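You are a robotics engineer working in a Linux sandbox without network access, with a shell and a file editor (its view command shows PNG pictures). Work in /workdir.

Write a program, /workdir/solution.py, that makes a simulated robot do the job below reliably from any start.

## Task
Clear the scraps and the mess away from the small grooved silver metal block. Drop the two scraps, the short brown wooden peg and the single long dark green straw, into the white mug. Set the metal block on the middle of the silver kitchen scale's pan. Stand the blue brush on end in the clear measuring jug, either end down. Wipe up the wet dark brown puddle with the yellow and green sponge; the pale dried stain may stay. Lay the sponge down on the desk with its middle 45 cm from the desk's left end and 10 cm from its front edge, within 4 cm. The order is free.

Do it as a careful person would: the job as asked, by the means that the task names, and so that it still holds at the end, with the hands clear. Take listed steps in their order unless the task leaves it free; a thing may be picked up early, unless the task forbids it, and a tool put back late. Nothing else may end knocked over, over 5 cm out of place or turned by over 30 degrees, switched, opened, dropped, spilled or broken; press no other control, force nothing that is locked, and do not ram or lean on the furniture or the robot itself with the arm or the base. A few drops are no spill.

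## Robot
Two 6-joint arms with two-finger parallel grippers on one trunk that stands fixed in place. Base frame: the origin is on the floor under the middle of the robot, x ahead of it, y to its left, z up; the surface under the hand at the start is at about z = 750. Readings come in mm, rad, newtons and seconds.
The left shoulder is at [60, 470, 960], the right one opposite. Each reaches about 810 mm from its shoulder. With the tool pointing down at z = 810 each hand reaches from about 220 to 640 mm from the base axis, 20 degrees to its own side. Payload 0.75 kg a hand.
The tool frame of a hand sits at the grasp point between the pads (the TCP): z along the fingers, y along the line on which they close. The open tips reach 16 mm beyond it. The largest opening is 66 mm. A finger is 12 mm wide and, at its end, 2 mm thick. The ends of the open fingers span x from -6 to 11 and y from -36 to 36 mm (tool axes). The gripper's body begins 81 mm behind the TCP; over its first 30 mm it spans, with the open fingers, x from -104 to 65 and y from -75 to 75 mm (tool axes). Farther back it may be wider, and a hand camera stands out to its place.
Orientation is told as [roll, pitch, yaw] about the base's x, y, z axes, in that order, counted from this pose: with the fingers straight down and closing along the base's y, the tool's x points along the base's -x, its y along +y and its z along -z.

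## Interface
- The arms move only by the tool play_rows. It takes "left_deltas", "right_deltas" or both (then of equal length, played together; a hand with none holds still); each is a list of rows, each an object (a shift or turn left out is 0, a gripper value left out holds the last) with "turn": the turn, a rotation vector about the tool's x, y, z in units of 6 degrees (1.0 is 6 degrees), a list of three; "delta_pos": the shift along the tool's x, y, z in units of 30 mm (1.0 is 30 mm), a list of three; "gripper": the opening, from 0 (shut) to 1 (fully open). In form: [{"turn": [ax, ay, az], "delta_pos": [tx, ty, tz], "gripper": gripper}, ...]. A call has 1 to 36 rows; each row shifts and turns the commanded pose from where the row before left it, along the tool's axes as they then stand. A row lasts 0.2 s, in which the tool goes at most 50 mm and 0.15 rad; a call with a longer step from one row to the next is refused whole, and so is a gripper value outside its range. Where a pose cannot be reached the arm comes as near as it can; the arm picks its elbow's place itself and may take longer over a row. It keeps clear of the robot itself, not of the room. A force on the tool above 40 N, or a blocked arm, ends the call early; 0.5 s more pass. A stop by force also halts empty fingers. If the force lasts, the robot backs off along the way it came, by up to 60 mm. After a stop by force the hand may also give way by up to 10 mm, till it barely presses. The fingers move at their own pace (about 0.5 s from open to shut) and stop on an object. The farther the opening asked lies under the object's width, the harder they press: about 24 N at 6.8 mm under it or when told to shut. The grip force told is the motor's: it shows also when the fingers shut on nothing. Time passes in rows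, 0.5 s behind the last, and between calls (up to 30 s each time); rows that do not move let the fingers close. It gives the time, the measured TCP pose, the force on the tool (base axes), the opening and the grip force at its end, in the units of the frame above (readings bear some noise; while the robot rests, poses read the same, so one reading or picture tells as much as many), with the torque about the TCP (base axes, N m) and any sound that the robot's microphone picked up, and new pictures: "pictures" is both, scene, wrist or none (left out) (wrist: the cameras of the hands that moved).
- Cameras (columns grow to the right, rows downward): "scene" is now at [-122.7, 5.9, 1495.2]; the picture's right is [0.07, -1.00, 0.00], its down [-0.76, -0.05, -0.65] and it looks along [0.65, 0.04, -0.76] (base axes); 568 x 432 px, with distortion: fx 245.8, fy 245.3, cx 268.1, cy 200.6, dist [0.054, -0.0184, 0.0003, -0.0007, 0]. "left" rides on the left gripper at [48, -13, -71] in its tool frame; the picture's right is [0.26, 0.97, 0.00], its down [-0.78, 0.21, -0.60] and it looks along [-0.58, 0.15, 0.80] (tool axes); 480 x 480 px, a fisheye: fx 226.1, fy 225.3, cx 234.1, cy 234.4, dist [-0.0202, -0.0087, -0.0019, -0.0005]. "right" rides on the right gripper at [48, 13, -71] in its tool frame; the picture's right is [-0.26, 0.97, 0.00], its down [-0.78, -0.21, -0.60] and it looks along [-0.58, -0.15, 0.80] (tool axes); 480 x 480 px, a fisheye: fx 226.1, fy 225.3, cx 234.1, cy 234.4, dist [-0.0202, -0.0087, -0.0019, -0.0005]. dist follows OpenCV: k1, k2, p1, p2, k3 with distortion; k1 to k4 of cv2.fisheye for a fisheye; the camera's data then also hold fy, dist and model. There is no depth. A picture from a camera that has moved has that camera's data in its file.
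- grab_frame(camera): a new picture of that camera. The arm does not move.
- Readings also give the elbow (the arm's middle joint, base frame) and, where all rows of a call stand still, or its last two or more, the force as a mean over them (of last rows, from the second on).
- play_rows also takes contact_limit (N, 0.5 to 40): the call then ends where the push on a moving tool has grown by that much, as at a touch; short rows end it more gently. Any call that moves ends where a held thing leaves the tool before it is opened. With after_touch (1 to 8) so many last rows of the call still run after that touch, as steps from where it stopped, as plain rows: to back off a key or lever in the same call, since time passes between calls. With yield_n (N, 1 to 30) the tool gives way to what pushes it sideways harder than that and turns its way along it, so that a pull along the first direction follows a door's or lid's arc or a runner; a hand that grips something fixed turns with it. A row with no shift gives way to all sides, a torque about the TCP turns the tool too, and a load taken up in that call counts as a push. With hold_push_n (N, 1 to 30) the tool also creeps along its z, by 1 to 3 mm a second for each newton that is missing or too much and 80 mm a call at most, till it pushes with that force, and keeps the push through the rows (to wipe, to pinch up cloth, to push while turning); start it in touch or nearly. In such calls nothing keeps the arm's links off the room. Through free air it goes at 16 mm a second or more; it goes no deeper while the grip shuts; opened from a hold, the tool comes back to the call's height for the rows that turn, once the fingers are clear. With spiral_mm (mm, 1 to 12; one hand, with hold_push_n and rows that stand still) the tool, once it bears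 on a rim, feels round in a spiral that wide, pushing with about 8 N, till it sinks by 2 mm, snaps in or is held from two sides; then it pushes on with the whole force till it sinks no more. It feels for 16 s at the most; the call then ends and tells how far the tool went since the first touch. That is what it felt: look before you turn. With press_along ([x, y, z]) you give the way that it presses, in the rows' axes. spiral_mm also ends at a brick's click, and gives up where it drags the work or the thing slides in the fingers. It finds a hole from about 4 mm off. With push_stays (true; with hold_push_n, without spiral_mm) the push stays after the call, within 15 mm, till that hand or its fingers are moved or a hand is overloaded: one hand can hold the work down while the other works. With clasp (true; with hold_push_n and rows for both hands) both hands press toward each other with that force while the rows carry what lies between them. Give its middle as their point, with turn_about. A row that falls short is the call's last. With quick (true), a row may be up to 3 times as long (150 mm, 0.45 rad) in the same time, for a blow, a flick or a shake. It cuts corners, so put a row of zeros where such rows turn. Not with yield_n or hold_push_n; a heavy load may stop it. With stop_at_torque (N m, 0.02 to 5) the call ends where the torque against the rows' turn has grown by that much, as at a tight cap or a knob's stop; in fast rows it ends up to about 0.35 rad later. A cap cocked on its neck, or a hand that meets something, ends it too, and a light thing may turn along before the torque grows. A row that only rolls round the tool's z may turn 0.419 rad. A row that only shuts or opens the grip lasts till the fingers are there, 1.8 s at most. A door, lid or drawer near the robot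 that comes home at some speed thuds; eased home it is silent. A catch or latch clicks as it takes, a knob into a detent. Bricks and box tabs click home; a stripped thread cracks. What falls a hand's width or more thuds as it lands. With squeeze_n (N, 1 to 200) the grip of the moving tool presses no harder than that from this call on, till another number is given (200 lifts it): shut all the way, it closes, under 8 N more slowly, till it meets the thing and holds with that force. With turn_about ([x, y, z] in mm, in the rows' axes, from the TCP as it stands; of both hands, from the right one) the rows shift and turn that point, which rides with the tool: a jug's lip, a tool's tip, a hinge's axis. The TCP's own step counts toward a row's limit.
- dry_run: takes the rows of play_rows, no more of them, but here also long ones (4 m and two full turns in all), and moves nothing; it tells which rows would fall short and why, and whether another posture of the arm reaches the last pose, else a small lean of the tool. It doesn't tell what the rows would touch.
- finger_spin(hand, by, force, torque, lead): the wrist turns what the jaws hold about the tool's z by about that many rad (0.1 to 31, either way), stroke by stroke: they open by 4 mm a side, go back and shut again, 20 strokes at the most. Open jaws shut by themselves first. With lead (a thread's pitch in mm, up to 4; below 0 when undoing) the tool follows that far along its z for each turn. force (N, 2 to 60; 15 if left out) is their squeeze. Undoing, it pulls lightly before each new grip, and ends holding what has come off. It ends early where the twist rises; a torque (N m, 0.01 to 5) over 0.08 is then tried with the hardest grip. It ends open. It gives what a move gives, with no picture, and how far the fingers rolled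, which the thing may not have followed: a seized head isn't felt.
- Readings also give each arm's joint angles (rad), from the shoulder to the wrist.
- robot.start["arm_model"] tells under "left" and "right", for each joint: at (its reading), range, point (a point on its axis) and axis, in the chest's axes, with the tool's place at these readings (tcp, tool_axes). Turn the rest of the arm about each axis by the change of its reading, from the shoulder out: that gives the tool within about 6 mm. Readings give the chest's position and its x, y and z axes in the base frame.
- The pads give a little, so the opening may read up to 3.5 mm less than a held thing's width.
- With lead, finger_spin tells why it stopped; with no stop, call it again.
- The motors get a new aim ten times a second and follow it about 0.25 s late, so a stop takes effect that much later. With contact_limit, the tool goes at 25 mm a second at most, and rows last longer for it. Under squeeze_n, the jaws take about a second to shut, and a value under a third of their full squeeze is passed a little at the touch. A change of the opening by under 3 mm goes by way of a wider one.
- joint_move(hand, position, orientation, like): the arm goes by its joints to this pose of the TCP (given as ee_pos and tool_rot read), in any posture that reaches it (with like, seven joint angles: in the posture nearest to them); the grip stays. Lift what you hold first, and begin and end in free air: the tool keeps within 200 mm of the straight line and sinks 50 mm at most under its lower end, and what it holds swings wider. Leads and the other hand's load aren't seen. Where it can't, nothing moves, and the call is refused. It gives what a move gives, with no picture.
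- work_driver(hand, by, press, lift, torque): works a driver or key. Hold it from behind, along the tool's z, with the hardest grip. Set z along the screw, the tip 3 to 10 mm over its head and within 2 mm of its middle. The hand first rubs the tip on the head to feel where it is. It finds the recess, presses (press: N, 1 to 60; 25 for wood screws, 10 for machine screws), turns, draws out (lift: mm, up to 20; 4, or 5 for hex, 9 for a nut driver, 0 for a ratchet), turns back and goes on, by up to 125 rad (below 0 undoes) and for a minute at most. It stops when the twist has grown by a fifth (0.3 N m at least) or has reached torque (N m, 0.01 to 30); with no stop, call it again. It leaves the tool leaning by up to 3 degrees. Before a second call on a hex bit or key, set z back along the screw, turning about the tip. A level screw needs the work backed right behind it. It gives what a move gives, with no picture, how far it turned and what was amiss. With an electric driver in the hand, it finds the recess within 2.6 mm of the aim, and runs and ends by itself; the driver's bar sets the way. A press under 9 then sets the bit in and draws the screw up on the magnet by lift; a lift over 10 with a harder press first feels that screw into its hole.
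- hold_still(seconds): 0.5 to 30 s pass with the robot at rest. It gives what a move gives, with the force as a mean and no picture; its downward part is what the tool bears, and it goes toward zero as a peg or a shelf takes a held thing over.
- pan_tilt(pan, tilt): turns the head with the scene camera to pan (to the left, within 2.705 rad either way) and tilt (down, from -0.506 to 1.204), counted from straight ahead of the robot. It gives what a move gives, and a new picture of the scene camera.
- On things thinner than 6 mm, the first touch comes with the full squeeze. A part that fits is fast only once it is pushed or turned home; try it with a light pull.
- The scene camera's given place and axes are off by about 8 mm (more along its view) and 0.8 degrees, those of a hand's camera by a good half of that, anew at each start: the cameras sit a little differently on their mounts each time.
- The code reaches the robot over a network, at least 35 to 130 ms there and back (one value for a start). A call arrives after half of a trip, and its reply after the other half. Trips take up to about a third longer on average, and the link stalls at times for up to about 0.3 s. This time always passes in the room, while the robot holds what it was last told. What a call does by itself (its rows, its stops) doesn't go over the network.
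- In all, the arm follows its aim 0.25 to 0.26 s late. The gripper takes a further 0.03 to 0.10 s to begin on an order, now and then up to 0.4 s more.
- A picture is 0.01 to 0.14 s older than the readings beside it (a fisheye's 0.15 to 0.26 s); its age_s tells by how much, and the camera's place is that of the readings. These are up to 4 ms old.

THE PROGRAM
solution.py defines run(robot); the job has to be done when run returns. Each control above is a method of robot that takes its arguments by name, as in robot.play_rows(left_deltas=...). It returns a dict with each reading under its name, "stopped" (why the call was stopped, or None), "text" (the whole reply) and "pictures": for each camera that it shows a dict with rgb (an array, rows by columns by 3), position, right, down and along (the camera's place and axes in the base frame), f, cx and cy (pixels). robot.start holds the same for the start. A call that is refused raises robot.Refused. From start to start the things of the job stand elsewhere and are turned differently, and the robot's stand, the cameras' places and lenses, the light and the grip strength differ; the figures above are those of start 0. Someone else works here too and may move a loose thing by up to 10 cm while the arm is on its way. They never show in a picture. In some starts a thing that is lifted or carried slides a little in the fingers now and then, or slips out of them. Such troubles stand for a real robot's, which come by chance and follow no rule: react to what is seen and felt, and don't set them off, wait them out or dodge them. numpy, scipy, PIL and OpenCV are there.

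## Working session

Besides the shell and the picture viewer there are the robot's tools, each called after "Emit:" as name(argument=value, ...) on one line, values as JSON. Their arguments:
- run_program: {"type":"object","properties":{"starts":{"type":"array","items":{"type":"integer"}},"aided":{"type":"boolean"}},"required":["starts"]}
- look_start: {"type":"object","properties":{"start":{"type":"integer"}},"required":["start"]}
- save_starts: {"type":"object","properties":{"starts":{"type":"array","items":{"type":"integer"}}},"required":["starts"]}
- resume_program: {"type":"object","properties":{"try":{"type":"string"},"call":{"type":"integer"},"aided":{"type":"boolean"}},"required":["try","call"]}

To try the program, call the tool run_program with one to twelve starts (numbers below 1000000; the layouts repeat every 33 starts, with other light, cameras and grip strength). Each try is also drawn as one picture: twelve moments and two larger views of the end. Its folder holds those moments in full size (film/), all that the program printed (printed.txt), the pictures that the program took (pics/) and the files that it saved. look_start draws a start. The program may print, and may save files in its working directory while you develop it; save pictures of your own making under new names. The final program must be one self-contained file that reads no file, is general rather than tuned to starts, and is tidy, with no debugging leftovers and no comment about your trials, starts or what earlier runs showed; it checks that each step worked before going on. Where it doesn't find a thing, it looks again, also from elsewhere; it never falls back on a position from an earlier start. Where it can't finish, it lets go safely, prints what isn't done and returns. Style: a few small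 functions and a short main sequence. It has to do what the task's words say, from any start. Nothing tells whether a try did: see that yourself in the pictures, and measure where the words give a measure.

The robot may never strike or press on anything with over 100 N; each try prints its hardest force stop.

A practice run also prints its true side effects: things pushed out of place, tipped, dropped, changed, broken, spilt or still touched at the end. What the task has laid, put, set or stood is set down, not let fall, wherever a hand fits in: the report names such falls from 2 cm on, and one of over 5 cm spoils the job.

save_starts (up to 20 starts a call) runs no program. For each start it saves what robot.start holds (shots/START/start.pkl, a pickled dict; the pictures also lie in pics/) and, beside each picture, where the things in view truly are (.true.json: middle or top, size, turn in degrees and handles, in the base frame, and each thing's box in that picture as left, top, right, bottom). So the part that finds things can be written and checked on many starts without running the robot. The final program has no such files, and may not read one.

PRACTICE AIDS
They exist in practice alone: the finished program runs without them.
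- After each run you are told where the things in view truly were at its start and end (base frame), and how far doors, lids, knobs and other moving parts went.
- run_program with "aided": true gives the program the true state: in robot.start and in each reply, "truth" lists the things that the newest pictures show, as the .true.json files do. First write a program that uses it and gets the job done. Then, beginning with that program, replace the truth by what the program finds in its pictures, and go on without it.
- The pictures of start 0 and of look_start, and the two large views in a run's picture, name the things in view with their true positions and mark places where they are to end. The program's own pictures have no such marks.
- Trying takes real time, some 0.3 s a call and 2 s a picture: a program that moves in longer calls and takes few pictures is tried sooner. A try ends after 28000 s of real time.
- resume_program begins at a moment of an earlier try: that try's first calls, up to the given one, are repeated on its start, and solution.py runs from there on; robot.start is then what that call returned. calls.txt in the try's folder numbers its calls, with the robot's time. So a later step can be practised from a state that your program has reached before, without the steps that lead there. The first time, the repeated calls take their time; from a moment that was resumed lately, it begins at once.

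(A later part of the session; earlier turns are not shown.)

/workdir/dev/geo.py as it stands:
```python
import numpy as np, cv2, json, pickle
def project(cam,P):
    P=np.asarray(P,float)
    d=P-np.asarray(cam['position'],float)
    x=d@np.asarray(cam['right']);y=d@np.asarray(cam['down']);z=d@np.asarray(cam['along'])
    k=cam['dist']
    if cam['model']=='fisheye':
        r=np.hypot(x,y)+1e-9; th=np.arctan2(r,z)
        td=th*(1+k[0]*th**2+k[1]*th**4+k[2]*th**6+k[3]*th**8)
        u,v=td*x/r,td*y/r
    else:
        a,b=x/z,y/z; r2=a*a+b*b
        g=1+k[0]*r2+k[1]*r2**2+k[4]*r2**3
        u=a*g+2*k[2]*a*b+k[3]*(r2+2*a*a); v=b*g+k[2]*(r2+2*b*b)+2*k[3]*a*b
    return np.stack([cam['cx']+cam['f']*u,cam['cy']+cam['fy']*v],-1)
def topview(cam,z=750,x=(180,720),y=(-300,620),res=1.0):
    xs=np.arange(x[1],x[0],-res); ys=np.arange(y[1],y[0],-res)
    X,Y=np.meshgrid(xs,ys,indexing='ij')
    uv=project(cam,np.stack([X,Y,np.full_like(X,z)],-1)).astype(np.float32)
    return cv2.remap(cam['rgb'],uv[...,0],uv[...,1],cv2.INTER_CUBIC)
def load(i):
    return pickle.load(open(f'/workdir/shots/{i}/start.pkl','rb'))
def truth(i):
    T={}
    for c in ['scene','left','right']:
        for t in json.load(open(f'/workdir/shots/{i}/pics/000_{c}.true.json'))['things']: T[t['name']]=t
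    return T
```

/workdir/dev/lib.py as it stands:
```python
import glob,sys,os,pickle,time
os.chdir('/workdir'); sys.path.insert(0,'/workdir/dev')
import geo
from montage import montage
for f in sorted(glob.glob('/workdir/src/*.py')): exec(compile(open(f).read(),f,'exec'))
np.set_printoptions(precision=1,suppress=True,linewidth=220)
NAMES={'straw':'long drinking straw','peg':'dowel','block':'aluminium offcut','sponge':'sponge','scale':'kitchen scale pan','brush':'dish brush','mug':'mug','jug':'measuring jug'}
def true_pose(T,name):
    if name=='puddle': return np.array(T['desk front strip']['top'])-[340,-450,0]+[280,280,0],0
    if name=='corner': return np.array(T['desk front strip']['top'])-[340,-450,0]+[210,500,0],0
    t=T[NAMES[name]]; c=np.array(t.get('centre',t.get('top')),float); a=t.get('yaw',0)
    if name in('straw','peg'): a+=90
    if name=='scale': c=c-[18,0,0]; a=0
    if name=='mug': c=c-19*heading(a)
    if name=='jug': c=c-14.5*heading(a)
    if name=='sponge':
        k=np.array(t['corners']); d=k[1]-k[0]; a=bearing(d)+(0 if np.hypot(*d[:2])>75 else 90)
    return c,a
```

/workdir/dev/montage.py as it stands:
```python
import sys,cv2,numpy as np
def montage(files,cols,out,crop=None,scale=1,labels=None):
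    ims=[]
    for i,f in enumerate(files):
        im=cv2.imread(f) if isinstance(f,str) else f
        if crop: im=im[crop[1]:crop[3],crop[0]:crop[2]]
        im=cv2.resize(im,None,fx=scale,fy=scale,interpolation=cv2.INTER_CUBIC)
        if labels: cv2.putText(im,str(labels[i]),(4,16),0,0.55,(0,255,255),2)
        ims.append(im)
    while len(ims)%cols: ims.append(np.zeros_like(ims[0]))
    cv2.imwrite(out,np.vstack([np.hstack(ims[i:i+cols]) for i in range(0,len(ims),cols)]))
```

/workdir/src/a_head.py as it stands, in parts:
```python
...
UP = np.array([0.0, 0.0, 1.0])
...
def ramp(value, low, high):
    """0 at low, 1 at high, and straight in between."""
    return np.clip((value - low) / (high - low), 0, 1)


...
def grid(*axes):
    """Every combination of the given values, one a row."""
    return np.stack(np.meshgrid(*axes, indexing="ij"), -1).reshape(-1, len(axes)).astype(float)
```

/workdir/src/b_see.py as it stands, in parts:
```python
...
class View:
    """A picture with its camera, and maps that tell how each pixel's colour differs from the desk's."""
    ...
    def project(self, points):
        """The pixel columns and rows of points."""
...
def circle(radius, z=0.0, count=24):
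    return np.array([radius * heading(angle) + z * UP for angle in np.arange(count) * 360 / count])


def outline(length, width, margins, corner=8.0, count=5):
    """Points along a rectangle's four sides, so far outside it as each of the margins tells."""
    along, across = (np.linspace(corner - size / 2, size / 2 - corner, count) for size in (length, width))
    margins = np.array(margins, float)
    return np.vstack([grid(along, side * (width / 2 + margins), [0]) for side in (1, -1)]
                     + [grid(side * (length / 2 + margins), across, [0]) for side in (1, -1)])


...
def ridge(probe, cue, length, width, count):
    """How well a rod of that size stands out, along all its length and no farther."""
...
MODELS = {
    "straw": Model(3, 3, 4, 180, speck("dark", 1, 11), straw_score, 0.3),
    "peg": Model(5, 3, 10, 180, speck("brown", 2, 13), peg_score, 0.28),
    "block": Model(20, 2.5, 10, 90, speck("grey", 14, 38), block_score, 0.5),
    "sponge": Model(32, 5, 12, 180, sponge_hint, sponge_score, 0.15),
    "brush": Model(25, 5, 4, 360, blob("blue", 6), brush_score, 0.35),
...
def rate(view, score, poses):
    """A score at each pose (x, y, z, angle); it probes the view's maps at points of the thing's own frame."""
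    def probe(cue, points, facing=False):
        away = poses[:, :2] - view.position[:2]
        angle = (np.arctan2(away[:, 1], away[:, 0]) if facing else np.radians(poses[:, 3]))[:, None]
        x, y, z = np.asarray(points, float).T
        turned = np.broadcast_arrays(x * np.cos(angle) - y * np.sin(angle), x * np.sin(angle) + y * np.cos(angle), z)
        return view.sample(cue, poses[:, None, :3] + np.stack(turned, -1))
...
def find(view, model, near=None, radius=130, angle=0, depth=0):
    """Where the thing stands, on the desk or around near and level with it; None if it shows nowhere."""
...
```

Emit:
run_program(starts=[20,22])

```text
start 20: the program ran to its end; ended at 97 s after 96 calls; force stops 0; side effects: sponge was laid on the spill, not wiped over it; picture: runs/016_start20/film.png
truly, at the start (base frame, mm): dowel middle [364.0, 25.0, 754.0], turned -90.0 degrees; mug middle [490.0, 361.0, 797.0], turned 92.0 degrees; long drinking straw middle [319.0, 218.0, 753.0], turned 20.0 degrees; aluminium offcut middle [351.0, 99.0, 760.0], turned 138.0 degrees; kitchen scale pan top [398.0, -110.0, 768.0], turned -90.0 degrees; dish brush middle [240.0, 60.0, 770.0], turned -90.0 degrees; measuring jug middle [527.0, 102.0, 822.0], turned 143.0 degrees; sponge middle [299.0, 404.0, 766.0]; desk front strip top [340.0, -450.0, 750.0], turned -90.0 degrees; kitchen scale tare button middle [294.0, -165.0, 769.0], slid to -0.0 (shut 0.0, open 2.0); kitchen scale middle [380.0, -110.0, 759.0], turned -90.0 degrees; dial middle [540.0, 250.0, 798.0], turned to 0.0 degrees (shut 0.0, open 355.0); kitchen timer middle [540.0, 250.0, 767.0], turned -90.0 degrees; short stirring straw middle [688.0, 262.0, 794.0], turned -90.0 degrees
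truly, at the end (base frame, mm): dowel middle [364.0, 25.0, 754.0], turned -90.0 degrees; mug middle [490.0, 361.0, 797.0], turned 92.0 degrees; long drinking straw middle [267.0, 141.0, 753.0], turned -160.0 degrees; aluminium offcut middle [351.0, 99.0, 760.0], turned 138.0 degrees; kitchen scale pan top [398.0, -110.0, 768.0], turned -90.0 degrees; dish brush middle [240.0, 60.0, 770.0], turned -90.0 degrees; measuring jug middle [527.0, 102.0, 822.0], turned 143.0 degrees; sponge middle [299.0, 404.0, 766.0]; desk front strip top [340.0, -450.0, 750.0], turned -90.0 degrees; control key middle [505.0, -368.0, 770.0], slid to -0.0 (shut 0.0, open 3.0); function key middle [514.0, -392.0, 770.0], slid to -0.0 (shut 0.0, open 3.0); alt key middle [522.0, -415.0, 770.0], slid to -0.0 (shut 0.0, open 3.0); shift key middle [525.0, -368.0, 771.0], slid to -0.0 (shut 0.0, open 3.0); kitchen scale tare button middle [294.0, -165.0, 769.0], slid to -0.0 (shut 0.0, open 2.0); letter z key middle [536.0, -397.0, 771.0], slid to -0.0 (shut 0.0, open 3.0); letter x key middle [542.0, -415.0, 771.0], slid to -0.0 (shut 0.0, open 3.0)
truly, parts that move: kitchen scale tare button slides from 0 (shut) to 2 (open) mm: -0 at the start, -0 to -0 on the way, -0 at the end; dial turns from 0 (shut) to 355 (open) degrees: 0 at the start, 0 to 0 on the way, 0 at the end; control key slides from 0 (shut) to 3 (open) mm: -0 at the start, -0 to -0 on the way, -0 at the end; function key slides from 0 (shut) to 3 (open) mm: -0 at the start, -0 to -0 on the way, -0 at the end; alt key slides from 0 (shut) to 3 (open) mm: -0 at the start, -0 to -0 on the way, -0 at the end; shift key slides from 0 (shut) to 3 (open) mm: -0 at the start, -0 to -0 on the way, -0 at the end; letter z key slides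 from 0 (shut) to 3 (open) mm: -0 at the start, -0 to -0 on the way, -0 at the end; letter x key slides from 0 (shut) to 3 (open) mm: -0 at the start, -0 to -0 on the way, -0 at the end
t 45.2 p [298.6 399.1 810.6] aim [298.9 398.4 811.9] w 0.3 0.1 F [-1.5, 0.4, 4.2] {'left_mean force': [-1.77, 0.69, 4.38], 'right_mean force': [3.07, 0.69, 0.23], "left joints allow a turn about the tool's z of": [2.443, -3.665]} None
#67 sq8 t 47.0 p [298.6 399.1 810.6] aim [298.9 398.4 811.9] w 0.3 0.1 F [-1.1, 0.4, 4.7] {'left_mean force': [-1.64, 0.58, 4.06], 'right_mean force': [2.96, 0.29, -0.01], "left joints allow a turn about the tool's z of": [2.443, -3.665]} None
#68 lift t 48.1 p [294.4 400.8 872.4] aim [298.9 398.4 881.9] w 0.3 0.1 F [1.0, 1.1, -9.1]
#70 first [254.9 268.4 810.6 -77.1   0. ] 8
#72 over t 52.3 p [253.8 267.1 834.9] aim [254.4 266.6 834.5] w 0.3 0.1 F [1.1, -0.7, 5.6]
#73 push 3 t 55.2 p [254.2 266.7 820.5] aim [254.4 266.6 834.5] w 0.3 0.0 F [2.1, -0.6, 6.2] {'left_mean force': [1.53, -1.13, 6.36], 'right_mean force': [2.29, 0.34, 0.2], "left joints allow a turn about the tool's z of": [2.443, -3.491]} None
#75 push 3 t 59.9 p [251.8 270.9 787.8] aim [254.4 266.6 834.5] w 0.3 0.0 F [8.5, -6.7, -7.7] {"left joints allow a turn about the tool's z of": [2.443, -3.491]} None
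#77 up t 61.8 p [248.4 273.5 865.3] aim [251.8 270.9 867.8] w 0.3 0.0 F [0.4, -0.7, -8.6]
#79 wet 252
#81 over t 68.8 p [257.2 264.4 844. ] aim [255.5 267.9 835.2] w 0.3 0.0 F [0.9, -1.1, 6.0]
#82 push 3 t 71.7 p [258.1 263.6 829.4] aim [255.5 267.9 835.2] w 0.3 0.0 F [1.5, -1.7, 6.3] {'left_mean force': [0.87, -1.29, 6.51], 'right_mean force': [1.76, 0.17, 0.22], "left joints allow a turn about the tool's z of": [2.443, -3.491]} None
#84 push 3 t 76.4 p [256.7 267.1 797.1] aim [255.5 267.9 835.2] w 0.3 0.1 F [7.2, -7.3, -6.5] {"left joints allow a turn about the tool's z of": [2.443, -3.491]} None
#86 up t 78.2 p [253.7 269.3 874.4] aim [256.7 267.1 877.1] w 0.3 0.0 F [0.3, -0.3, -9.0]
#88 wet 252
#89 goal t 82.9 p [314.7  50.2 838.3] aim [313.7  52.2 826.8] w 0.3 0.0 F [0.7, -2.1, 4.7]
#90 push 1 t 85.8 p [314.8  50.  829.4] aim [313.7  52.2 826.8] w 0.3 0.0 F [1.5, -2.3, 4.9] {'left_mean force': [1.29, -2.28, 5.08], 'right_mean force': [1.58, 0.53, -0.04], "left joints allow a turn about the tool's z of": [2.967, -2.967]} None
#91 open t 87.6 p [314.6  50.4 828.3] aim [314.8  50.  829.4] w 65.7 0.1 F [0.7, -1.8, 4.5] {'left_mean force': [0.6, -2.02, 4.74], 'right_mean force': [1.79, 0.57, -0.11], "left joints allow a turn about the tool's z of": [2.967, -2.967]} None
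#93 up t 89.9 p [312.4  53.8 886.6] aim [314.8  50.  909.4] w 65.7 0.0 F [-0.1, -1.3, -7.7]

start 22: the program ran to its end; ended at 103 s after 100 calls; force stops 0; side effects: sponge was laid on the spill, not wiped over it; picture: runs/016_start22/film.png
truly, at the start (base frame, mm): dowel middle [364.0, 75.0, 754.0], turned -90.0 degrees; mug middle [446.0, 315.0, 797.0], turned -101.0 degrees; long drinking straw middle [319.0, 268.0, 753.0], turned 20.0 degrees; aluminium offcut middle [368.0, 159.0, 760.0], turned -31.0 degrees; kitchen scale pan top [398.0, -60.0, 768.0], turned -90.0 degrees; dish brush middle [240.0, 110.0, 770.0], turned -90.0 degrees; measuring jug middle [528.0, 150.0, 822.0], turned -3.0 degrees; sponge middle [454.0, 433.0, 766.0]; desk front strip top [340.0, -400.0, 750.0], turned -90.0 degrees; dial middle [540.0, 300.0, 798.0], turned to 0.0 degrees (shut 0.0, open 355.0); kitchen timer middle [540.0, 300.0, 767.0], turned -90.0 degrees
truly, at the end (base frame, mm): dowel middle [364.0, 75.0, 754.0], turned -90.0 degrees; mug middle [444.0, 312.0, 797.0], turned -100.0 degrees; long drinking straw middle [319.0, 268.0, 753.0], turned 20.0 degrees; aluminium offcut middle [368.0, 159.0, 760.0], turned -31.0 degrees; kitchen scale pan top [398.0, -60.0, 768.0], turned -90.0 degrees; dish brush middle [240.0, 110.0, 770.0], turned -90.0 degrees; measuring jug middle [528.0, 150.0, 822.0], turned -3.0 degrees; sponge middle [451.0, 435.0, 766.0]; desk front strip top [340.0, -400.0, 750.0], turned -90.0 degrees; alt key middle [522.0, -365.0, 770.0], slid to -0.0 (shut 0.0, open 3.0); function key middle [514.0, -342.0, 770.0], slid to -0.0 (shut 0.0, open 3.0); control key middle [505.0, -318.0, 770.0], slid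 to -0.0 (shut 0.0, open 3.0); space key middle [548.0, -438.0, 770.0], slid to -0.0 (shut 0.0, open 3.0); computer mouse middle [510.0, -595.0, 769.0], turned -174.0 degrees; letter z key middle [536.0, -347.0, 771.0], slid to -0.0 (shut 0.0, open 3.0); letter x key middle [542.0, -365.0, 771.0], slid to -0.0 (shut 0.0, open 3.0)
truly, parts that move: dial turns from 0 (shut) to 355 (open) degrees: 0 at the start, 0 to 0 on the way, 0 at the end; alt key slides from 0 (shut) to 3 (open) mm: -0 at the start, -0 to -0 on the way, -0 at the end; function key slides from 0 (shut) to 3 (open) mm: -0 at the start, -0 to -0 on the way, -0 at the end; control key slides from 0 (shut) to 3 (open) mm: -0 at the start, -0 to -0 on the way, -0 at the end; space key slides from 0 (shut) to 3 (open) mm: -0 at the start, -0 to -0 on the way, -0 at the end; letter z key slides from 0 (shut) to 3 (open) mm: -0 at the start, -0 to -0 on the way, -0 at the end; letter x key slides from 0 (shut) to 3 (open) mm: -0 at the start, -0 to -0 on the way, -0 at the end; kitchen scale tare button slides from 0 (shut) to 2 (open) mm: -0 at the start, -0 to -0 on the way, -0 at the end
.6 434.2 801.6] aim [456.1 433.  803.9] w 0.0 25.7 F [-3.5, 1.0, 3.4] {'left_mean force': [-3.06, 0.97, 2.97], 'right_mean force': [1.49, -0.19, 0.11], "left joints allow a turn about the tool's z of": [3.142, -2.793]} None
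#71 sq8 t 50.0 p [455.4 434.1 801.5] aim [456.1 433.  803.9] w 0.0 25.8 F [-2.7, 1.6, 3.2] {'left_mean force': [-2.89, 0.37, 2.55], 'right_mean force': [1.87, 0.0, 0.19], "left joints allow a turn about the tool's z of": [3.142, -2.793]} None
#72 lift t 51.2 p [449.5 435.2 855.9] aim [456.1 433.  873.9] w 0.0 25.5 F [-2.0, -0.3, -9.9]
#74 first [271.7 307.2 801.5 -18.7  -5. ] 8
#76 over t 56.6 p [274.5 308.4 827.7] aim [271.7 307.1 825.8] w 0.0 25.7 F [3.2, -1.8, 6.7]
#77 push 3 t 59.6 p [274.6 308.5 814.7] aim [271.7 307.1 825.8] w 0.0 25.8 F [2.2, -3.1, 8.0] {'left_mean force': [1.63, -2.45, 7.69], 'right_mean force': [1.41, -0.13, 0.1], "left joints allow a turn about the tool's z of": [3.316, -2.793]} None
#79 push 3 t 65.1 p [270.3 313.3 789.5] aim [271.7 307.1 825.8] w 0.0 25.8 F [-8.5, 7.8, 5.3] {"left joints allow a turn about the tool's z of": [3.316, -2.793]} None
#81 up t 67.0 p [267.5 314.1 860. ] aim [270.3 313.3 869.5] w 0.0 25.9 F [-0.1, 0.7, -11.0]
#83 wet 209
#85 over t 74.0 p [273.1 301.3 829.1] aim [268.9 305.9 824.6] w 0.0 26.0 F [1.2, -3.0, 6.9]
#86 push 3 t 77.0 p [273.4 301.3 815.9] aim [268.9 305.9 824.6] w 0.0 25.8 F [1.9, -3.5, 7.5] {'left_mean force': [1.84, -2.65, 8.06], 'right_mean force': [0.91, -0.14, 0.03], "left joints allow a turn about the tool's z of": [3.316, -2.793]} None
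#88 push 3 t 82.5 p [269.8 305.9 790.7] aim [268.9 305.9 824.6] w 0.0 25.3 F [-8.6, 7.5, 6.1] {"left joints allow a turn about the tool's z of": [3.316, -2.793]} None
#90 up t 84.4 p [266.  307.7 861. ] aim [269.8 305.9 870.7] w 0.0 25.5 F [-0.9, 1.0, -11.4]
#92 wet 207
#93 goal t 88.9 p [312.  108.6 825.2] aim [309.6 110.6 822. ] w 0.0 25.8 F [2.2, -3.8, 6.1]
#94 push 1 t 91.9 p [312.2 108.3 817.2] aim [309.6 110.6 822. ] w 0.0 26.0 F [1.6, -4.0, 5.8] {'left_mean force': [1.34, -2.34, 5.99], 'right_mean force': [0.64, 0.0, 0.18], "left joints allow a turn about the tool's z of": [2.967, -2.967]} None
#95 open t 93.7 p [312.1 108.3 816.1] aim [312.2 108.3 817.2] w 66.1 0.0 F [-2.7, 3.0, 3.0] {'left_mean force': [-1.23, 0.9, 4.43], 'right_mean force': [0.62, -0.15, 0.28], "left joints allow a turn about the tool's z of": [2.967, -2.967]} None
#97 up t 96.0 p [308.4 113.5 874.5] aim [312.2 108.3 897.2] w 66.1 0.1 F [-0.9, 1.2, -9.9]
```

```bash
cd /workdir; grep "^dry" runs/016_start20/notes.txt | cut -c1-260 | head -48; grep -v "^dry" runs/016_start20/notes.txt | sed -n 12,50p | cut -c1-200;  grep "depth\|wfind sponge" runs/016_start22/notes.txt | cut -c1-250
```

```text
dry 50 770 -90 36 left hand would fall short: row 26, 27, 28, 29, 30, 31, 32, 33, 34, 35, 36 (row 26: the arm would meet the robot's body; short by 5.0 mm and 0.0 rad; no clear posture reaches the last pose from here)
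dry 50 770 90 36 left hand would fall short: row 26, 27, 28, 29, 30, 31, 32, 33, 34, 35, 36 (row 26: the arm would meet the robot's body; short by 5.0 mm and 0.0 rad; no clear posture reaches the last pose from here)
dry 50 770 0 25 left hand would fall short: row 19, 20, 21, 22, 23, 24, 25 (row 19: the arm would meet the robot's body; short by 12.0 mm and 0.0 rad; no clear posture reaches the last pose from here)
dry 50 820 -90 36 left hand would fall short: row 28, 29, 30, 31, 32, 33, 34, 35, 36 (row 28: the arm would meet the robot's body; short by 10.0 mm and 0.0 rad; no clear posture reaches the last pose from here)
dry 50 820 90 36 left hand would fall short: row 28, 29, 30, 31, 32, 33, 34, 35, 36 (row 28: the arm would meet the robot's body; short by 10.0 mm and 0.0 rad; no clear posture reaches the last pose from here)
dry 50 820 0 25 left hand would fall short: row 20, 21, 22, 23, 24, 25 (row 20: the arm would meet the robot's body; short by 9.0 mm and 0.0 rad; no clear posture reaches the last pose from here)
dry 50 900 -90 36 every row is in reach
dry 50 900 90 36 every row is in reach
dry 50 900 0 24 every row is in reach
dry 125 770 -90 36 left hand would fall short: row 26, 27, 28, 29, 30, 31, 32, 33, 34, 35, 36 (row 26: the arm would meet the robot's body; short by 5.0 mm and 0.0 rad; no clear posture reaches the last pose from here)
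dry 125 770 90 36 left hand would fall short: row 26, 27, 28, 29, 30, 31, 32, 33, 34, 35, 36 (row 26: the arm would meet the robot's body; short by 5.0 mm and 0.0 rad; no clear posture reaches the last pose from here)
dry 125 770 0 24 left hand would fall short: row 18, 19, 20, 21, 22, 23, 24 (row 18: the arm would meet the robot's body; short by 12.0 mm and 0.0 rad; no clear posture reaches the last pose from here)
dry 125 820 -90 36 left hand would fall short: row 28, 29, 30, 31, 32, 33, 34, 35, 36 (row 28: the arm would meet the robot's body; short by 10.0 mm and 0.0 rad; no clear posture reaches the last pose from here)
dry 125 820 90 36 left hand would fall short: row 28, 29, 30, 31, 32, 33, 34, 35, 36 (row 28: the arm would meet the robot's body; short by 10.0 mm and 0.0 rad; no clear posture reaches the last pose from here)
dry 125 820 0 24 left hand would fall short: row 19, 20, 21, 22, 23, 24 (row 19: the arm would meet the robot's body; short by 9.0 mm and 0.0 rad; no clear posture reaches the last pose from here)
dry 125 900 -90 36 every row is in reach
dry 125 900 90 36 every row is in reach
dry 125 900 0 24 every row is in reach
dry 200 770 -90 36 left hand would fall short: row 26, 27, 28, 29, 30, 31, 32, 33, 34, 35, 36 (row 26: the arm would meet the robot's body; short by 5.0 mm and 0.0 rad; no clear posture reaches the last pose from here)
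dry 200 770 90 36 left hand would fall short: row 26, 27, 28, 29, 30, 31, 32, 33, 34, 35, 36 (row 26: the arm would meet the robot's body; short by 5.0 mm and 0.0 rad; no clear posture reaches the last pose from here)
dry 200 770 0 24 left hand would fall short: row 18, 19, 20, 21, 22, 23, 24 (row 18: the arm would meet the robot's body; short by 12.0 mm and 0.0 rad; no clear posture reaches the last pose from here)
dry 200 820 -90 36 left hand would fall short: row 28, 29, 30, 31, 32, 33, 34, 35, 36 (row 28: the arm would meet the robot's body; short by 10.0 mm and 0.0 rad; no clear posture reaches the last pose from here)
dry 200 820 90 36 left hand would fall short: row 28, 29, 30, 31, 32, 33, 34, 35, 36 (row 28: the arm would meet the robot's body; short by 10.0 mm and 0.0 rad; no clear posture reaches the last pose from here)
dry 200 820 0 24 left hand would fall short: row 19, 20, 21, 22, 23, 24 (row 19: the arm would meet the robot's body; short by 9.0 mm and 0.0 rad; no clear posture reaches the last pose from here)
dry 200 900 -90 36 every row is in reach
dry 200 900 90 36 every row is in reach
dry 200 900 0 24 every row is in reach
dry 300 770 -90 36 left hand would fall short: row 26, 27, 28, 29, 30, 31, 32, 33, 34, 35, 36 (row 26: the arm would meet the robot's body; short by 5.0 mm and 0.0 rad; no clear posture reaches the last pose from here)
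dry 300 770 90 36 left hand would fall short: row 26, 27, 28, 29, 30, 31, 32, 33, 34, 35, 36 (row 26: the arm would meet the robot's body; short by 5.0 mm and 0.0 rad; no clear posture reaches the last pose from here)
dry 300 770 0 24 left hand would fall short: row 18, 19, 20, 21, 22, 23, 24 (row 18: the arm would meet the robot's body; short by 12.0 mm and 0.0 rad; no clear posture reaches the last pose from here)
dry 300 820 -90 36 left hand would fall short: row 28, 29, 30, 31, 32, 33, 34, 35, 36 (row 28: the arm would meet the robot's body; short by 10.0 mm and 0.0 rad; no clear posture reaches the last pose from here)
dry 300 820 90 36 left hand would fall short: row 28, 29, 30, 31, 32, 33, 34, 35, 36 (row 28: the arm would meet the robot's body; short by 10.0 mm and 0.0 rad; no clear posture reaches the last pose from here)
dry 300 820 0 24 left hand would fall short: row 19, 20, 21, 22, 23, 24 (row 19: the arm would meet the robot's body; short by 9.0 mm and 0.0 rad; no clear posture reaches the last pose from here)
dry 300 900 -90 36 every row is in reach
dry 300 900 90 36 every row is in reach
dry 300 900 0 23 every row is in reach
dry 400 770 -90 36 left hand would fall short: row 26, 27, 28, 29, 30, 31, 32, 33, 34, 35, 36 (row 26: the arm would meet the robot's body; short by 6.0 mm and 0.0 rad; no clear posture reaches the last pose from here)
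dry 400 770 90 36 left hand would fall short: row 26, 27, 28, 29, 30, 31, 32, 33, 34, 35, 36 (row 26: the arm would meet the robot's body; short by 8.0 mm and 0.0 rad; no clear posture reaches the last pose from here)
dry 400 770 0 23 left hand would fall short: row 16, 17, 18, 19, 20, 21, 22, 23 (row 16: the arm would meet the robot's body; short by 6.0 mm and 0.0 rad; no clear posture reaches the last pose from here)
dry 400 820 -90 36 left hand would fall short: row 28, 29, 30, 31, 32, 33, 34, 35, 36 (row 28: the arm would meet the robot's body; short by 10.0 mm and 0.0 rad; no clear posture reaches the last pose from here)
dry 400 820 90 36 left hand would fall short: row 28, 29, 30, 31, 32, 33, 34, 35, 36 (row 28: the arm would meet the robot's body; short by 10.0 mm and 0.0 rad; no clear posture reaches the last pose from here)
dry 400 820 0 23 left hand would fall short: row 18, 19, 20, 21, 22, 23 (row 18: the arm would meet the robot's body; short by 12.0 mm and 0.0 rad; no clear posture reaches the last pose from here)
dry 400 900 -90 36 left hand would fall short: row 31, 32, 33, 34, 35, 36 (row 31: the arm would meet the robot's body; short by 6.0 mm and 0.0 rad; no clear posture reaches the last pose from here)
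dry 400 900 90 36 left hand would fall short: row 32, 33, 34, 35, 36 (row 32: the arm would meet the robot's body; short by 10.0 mm and 0.0 rad; no clear posture reaches the last pose from here)
dry 400 900 0 23 left hand would fall short: row 20, 21, 22, 23 (row 20: the arm would meet the robot's body; short by 10.0 mm and 0.0 rad; no clear posture reaches the last pose from here)
#3 SURVEY t 7.3 ['block', 'brush', 'peg', 'sponge', 'straw'] wet 202
   plan left 49.17 [296.9 399.1 780.  -58.4   0. ] room 50.57 
   #52 wfind OPEN_TIPS  [ 0.6 -2.5 17.6] 0.0 0.72 d [ 0.6 -2.5]
   #52 wfind sponge  [301.5 400.  750. ] -52.8 0.71 d [ 5.9 -1.2]
   #54 wfind OPEN_TIPS  [ 0.8 -2.4 17.4] 0.0 0.72 d [ 0.8 -2.4]
   #54 wfind sponge  [299.  401.5 750. ] -52.2 0.5 d [-2.5  1.5]
   #55 wfind OPEN_TIPS  [ 0.9 -2.4 17.9] 0.0 0.7 d [ 0.9 -2.4]
   #55 wfind sponge  [299.3 401.3 753.7] -52.4 0.63 d [ 0.3 -0.2]
PRINT #55 depth Found(at=array([299. , 401.5, 750. ]), angle=np.float64(-52.199999999999996), score=np.float32(0.50424606)) Found(at=array([299.3, 401.3, 753.7]), angle=np.float64(-52.4), score=np.flo
PRINT #55 hover t None p [303.1 397.8 812. ] aim [300.4 397.8 806.1] w 66.0 0.0 F None
PRINT #56 push 2 t 30.2 p [302.8 397.8 800.1] aim [300.4 397.8 806.1] w 66.0 0.1 F [1.1, -1.4, 6.4] {'left_mean force': [1.18, -0.43, 6.5], 'right_mean force': [4.75, 0.89, 0.58], "left joints allow a
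t: 30.2
left_ee_pos: [302.8, 397.8, 800.1]
left_tool_rot: [0.009, -0.009, -0.922]
left_wrist_force: [1.1, -1.4, 6.4]
left_mean force: [1.18, -0.43, 6.5]
left_moment: [0.07, 0.32, 0.09]
left_grip_width: 66.0
left_grip_force: 0.1
left_joint angles: [0.291, 0.099, 0.0, 2.471, -0.005, 0.559, -0.627]
left_elbow: [145.2, 443.9, 1253.1]
right_ee_pos: [248.9, -451.6, 1076.6]
right_tool_rot: [0.019, 0.011, -0.002]
right_wrist_force: [4.4, 1.7, 1.6]
right_mean force: [4.75, 0.89, 0.58]
right_moment: [-0.08, -0.05, -0.04]
right_grip_width: 66.0
right_grip_force: 0.1
right_joint angles: [0.077, -0.553, 0.0, 2.025, 0.021, 1.679, 0.079]
right_elbow: [-46.8, -478.1, 1247.0]
left joints allow a turn about the tool's z of: [2.443, -3.665]
chest position: [-0.0, 0.1, 959.9]
chest axes: [[1.0, 0.0, 0.0], [0.0, 1.0, 0.0], [0.0, 0.0, 1.0]]
head pan, tilt: [0.302, 0.92]
PRINT #56 floor 34.1
PRINT #57 still t 31.2 p [302.7 397.9 800. ] aim [300.4 397.8 806.1] w 66.0 0.1 F [0.6, -1.1, 6.5]
PRINT #58 up40 t 32.5 p [296.1 400.8 830.8] aim [302.7 397.9 840. ] w 66.0 0.1 F [0.0, -1.4, -10.7]
PRINT #59 settle t 33.5 p [298.4 401.3 834.3] aim [297.9 399.6 833.2] w 66.0 0.0 F [1.2, -1.6, 6.1]
#62 lower left free [ 0.1 -0.6  0.2]
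   #52 wfind sponge  [447.4 425.9 750. ] 6.4 0.66 d [-10.4  -7.5]
   #54 wfind sponge  [452.1 433.1 750. ] 7.4 0.53 d [4.8 7.2]
   #56 wfind sponge  [453.6 433.6 750. ] 7.6 0.59 d [1.5 0.5]
   #58 wfind sponge  [454.2 434.2 750. ] 8.2 0.56 d [0.6 0.6]
   #59 wfind sponge  [453.8 433.4 744.4] 8.4 0.68 d [-0.4 -0.9]
PRINT #59 depth Found(at=array([454.2, 434.2, 750. ]), angle=np.float64(8.200000000000001), score=np.float32(0.5647234)) Found(at=array([453.8, 433.4, 744.4]), angle=np.float64(8.400000000000002), score=np.float32(0.68318915))
```

```bash
cd /workdir && cat dev/t_scene.py; cat > dev/t_false.py <<'E'
from lib import *
import re
ims=[];lab=[]
for s,calls in ((20,None),(22,None)):
    L=pickle.load(open(f'runs/015_start{s}/log.pkl','rb'))
    rows=[l for l in open(f'runs/015_start{s}/notes.txt') if 'sfind peg' in l]
    for l in rows[5::3]:
        i=int(l.split()[0][1:]); at=np.array(re.search(r'\[(.*?)\]',l).group(1).split(),float)
        c=L[i][2]['pictures']['scene']; u,v=geo.project(c,at+[0,0,5]).round().astype(int)
        im=cv2.resize(c['rgb'][v-30:v+30,u-30:u+30,::-1],(300,300),interpolation=cv2.INTER_CUBIC); cv2.circle(im,(152,152),45,(0,0,255),1)
        ims.append(im); lab.append(f'{s}:{i} {l.split()[-1]}')
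montage(ims,5,'view/m.png',labels=lab)
E
python dev/t_false.py; (timeout 500 python dev/t_scene.py 73 peg straw block > view/t_scene.txt; tail -12 view/t_scene.txt)
```

```text
from lib import *
from multiprocessing import Pool
names=sys.argv[2:] or list(MODELS)
def tp(T,n): return true_pose(T,'corner' if n.startswith('desk') else n)
def one(i):
    T=geo.truth(i); v=View(geo.load(i)['pictures']['scene']); out={}
    for n in dict.fromkeys(['sponge','straw','scale','peg']+names):
        c,a=tp(T,n); c[2]=750
        t=time.time(); f=find(v,MODELS[n]) if n in names else find(v,MODELS[n],c,35)
        out[n]=(np.r_[(f.at-c)[:2],wrap(f.angle-a,MODELS[n].period or 1e-9),f.score,time.time()-t,c[:2]] if f else np.full(7,np.nan))
    K=np.array([out[n] for n in('sponge','straw','scale','peg')]); K=K[np.isfinite(K[:,0])]; z=K[:,5]+1j*K[:,6]; w=K[:,0]+1j*K[:,1]
    A=np.c_[z,np.ones(len(z))]; s=np.linalg.lstsq(A,w,rcond=None)[0]
    for n in out:
        e=out[n][0]+1j*out[n][1]-(s[0]*(out[n][5]+1j*out[n][6])+s[1]); out[n]=np.r_[e.real,e.imag,out[n][2:5],out[n][:2]]
    W=wet_places(v); c=tp(T,'puddle')[0]; d=np.hypot(*(W-c)[:,:2].T)
    out['wet']=(len(W),int((d>60).sum()))
    return out
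ids=list(range(int(sys.argv[1])))
with Pool(2) as p: R=p.map(one,ids)
for n in names:
    E=np.array([r[n] for r in R]); bad=~(np.hypot(E[:,0],E[:,1])<15); G=E[~bad] if (~bad).any() else E
    print(f'{n:7s} mean',G[:,:3].mean(0),'sd',G[:,:3].std(0),'max',abs(G[:,:3]).max(0),'raw max',abs(G[:,5:]).max(0),'score %.2f/%.2f/%.2f'%(G[:,3].min(),np.median(G[:,3]),G[:,3].max()),'t %.1f'%G[:,4].mean(),'BAD',[(i,int(E[i,0]),int(E[i,1]),round(float(E[i,3]),2)) if E[i,0]==E[i,0] else i for i in np.where(bad)[0].tolist()][:12],bad.sum())
print('wet',min(r['wet'][0] for r in R),max(r['wet'][0] for r in R),[(i,r['wet']) for i,r in enumerate(R) if r['wet'][1]])
peg     mean [0.5 0.5 0.3] sd [0.5 0.4 3.1] max [1.9 1.7 7. ] raw max [20.7 20.5] score 0.38/0.48/0.62 t 1.1 BAD [(38, -18, 107, 0.44)] 1
straw   mean [ 1.4  0.2 -0.1] sd [0.3 0.9 0.7] max [2.2 2.6 1.9] raw max [19.9 19.9] score 0.46/0.59/0.76 t 1.2 BAD [(38, 0, -32, 0.65)] 1
block   mean [ 1.1 -0.1  0.6] sd [0.7 0.8 1.5] max [2.8 3.  3.8] raw max [20.9 19.6] score 0.74/0.93/1.15 t 0.6 BAD [(38, 17, -49, 0.92)] 1
wet 182 221 []
```

View /workdir/view/m.png

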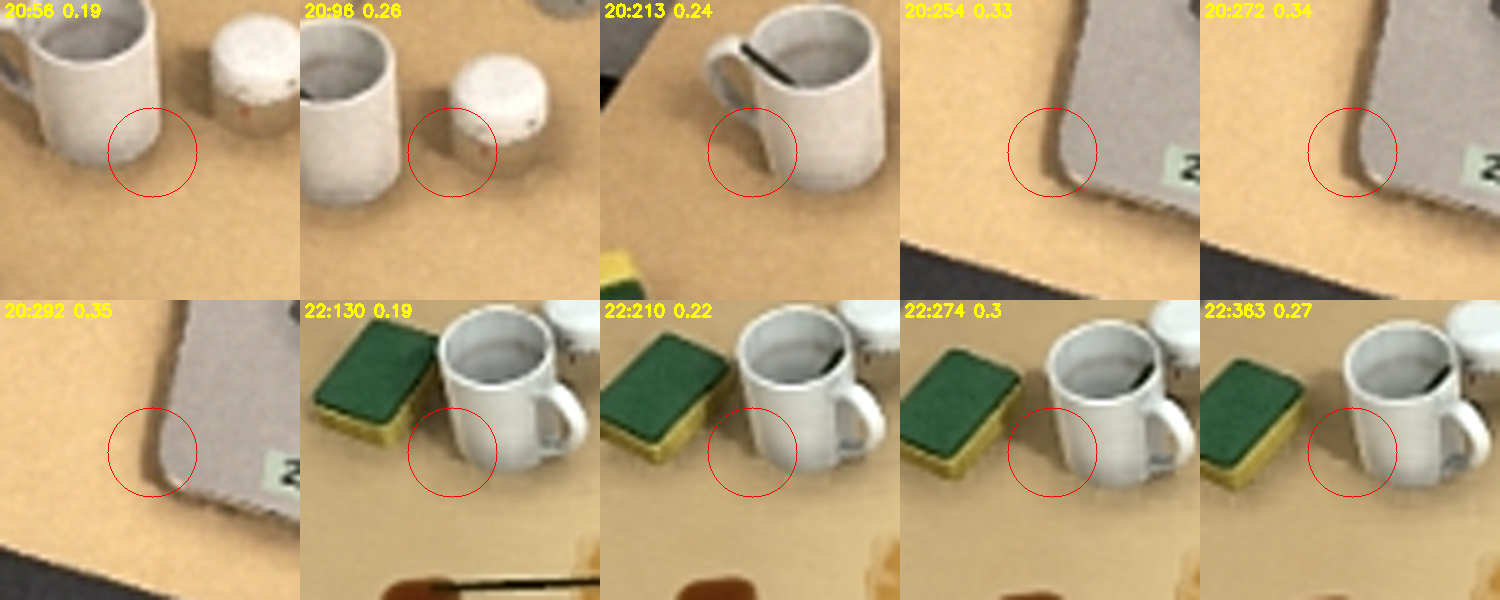

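```bash
cd /workdir && cat > dev/t_peg.py <<'E'
from lib import *
import re
def peg2(probe):
    warm = -probe("cool", grid([-16, -8, 0, 8, 16], [0], [0])).mean(-1)
    desk = probe("wood", outline(49, 9, [10], 0, 4)).mean(-1)
    even = np.maximum(*(abs(probe("cool", grid([-20, -7, 7, 20], [y], [0])).mean(-1)) for y in (-13, 13)))
    black = probe("dark", grid([-16, -8, 0, 8, 16], [-2, 0, 2], [0])).mean(-1)
    return ridge(probe, "brown", 49, 8, 12) * ramp(warm, -0.1, 0.1) * ramp(desk, 0.6, 0.85) * ramp(black, 0.8, 0.3), even, desk, warm
def feats(v,f):
    return np.array(rate(v,peg2,np.array([[*(f.at+5*UP),f.angle]]))).ravel()
np.set_printoptions(precision=2)
T=[]
for i in range(73):
    v=View(geo.load(i)['pictures']['scene']); c,a=true_pose(geo.truth(i),'peg'); c[2]=750
    f=find(v,MODELS['peg'],c,35); T.append(feats(v,f))
    if i==38: print(38,f,c,find(v,MODELS['peg']))
T=np.array(T); print(np.percentile(T,[0,5,50,95,100],axis=0))
for s in (20,22):
    L=pickle.load(open(f'runs/015_start{s}/log.pkl','rb'))
    rows=[l for l in open(f'runs/015_start{s}/notes.txt') if 'sfind peg' in l]
    for l in rows[5::2]:
        i=int(l.split()[0][1:]); v=View(L[i][2]['pictures']['scene']); f=find(v,MODELS['peg']._replace(least=0)); print(s,i,f.at.round(),feats(v,f))
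E
python dev/t_peg.py; python - <<'E'
import cv2
im=cv2.imread('/workdir/shots/38/pics/000_scene.png'); cv2.imwrite('/workdir/view/m.png',cv2.resize(im[40:300,100:420],None,fx=3,fy=3,interpolation=cv2.INTER_CUBIC))
E
```

```text
38 Found(at=array([368.22,  71.43, 750.  ]), angle=np.float64(-4.0), score=np.float32(0.42932022)) [364.  75. 750.] Found(at=array([340.53, 230.55, 750.  ]), angle=np.float64(-86.83333333333333), score=np.float32(0.43910804))
[[0.38 0.   0.85 0.19]
 [0.41 0.   1.   0.21]
 [0.48 0.01 1.   0.25]
 [0.58 0.02 1.   0.33]
 [0.61 0.03 1.   0.35]]
20 56 [472. 298. 750.] [0.19 0.26 0.89 0.04]
20 90 [477. 298. 750.] [0.2  0.27 0.88 0.03]
20 102 [467. 378. 750.] [0.25 0.2  0.85 0.09]
20 213 [472. 383. 750.] [0.24 0.2  0.84 0.1 ]
20 253 [286. -27. 750.] [0.33 0.31 0.85 0.04]
20 260 [285. -28. 750.] [0.36 0.31 0.85 0.05]
20 272 [285. -28. 750.] [0.34 0.3  0.85 0.04]
20 286 [285. -28. 750.] [0.35 0.32 0.85 0.05]
22 130 [421. 360. 750.] [0.19 0.17 0.76 0.11]
22 185 [407. 442. 750.] [0.26 0.19 0.78 0.51]
22 234 [430. 366. 750.] [0.28 0.15 0.93 0.15]
22 274 [432. 369. 750.] [0.3  0.13 0.93 0.14]
22 290 [430. 363. 750.] [0.3  0.16 0.94 0.12]
22 436 [440. 369. 750.] [0.29 0.19 0.92 0.13]
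```

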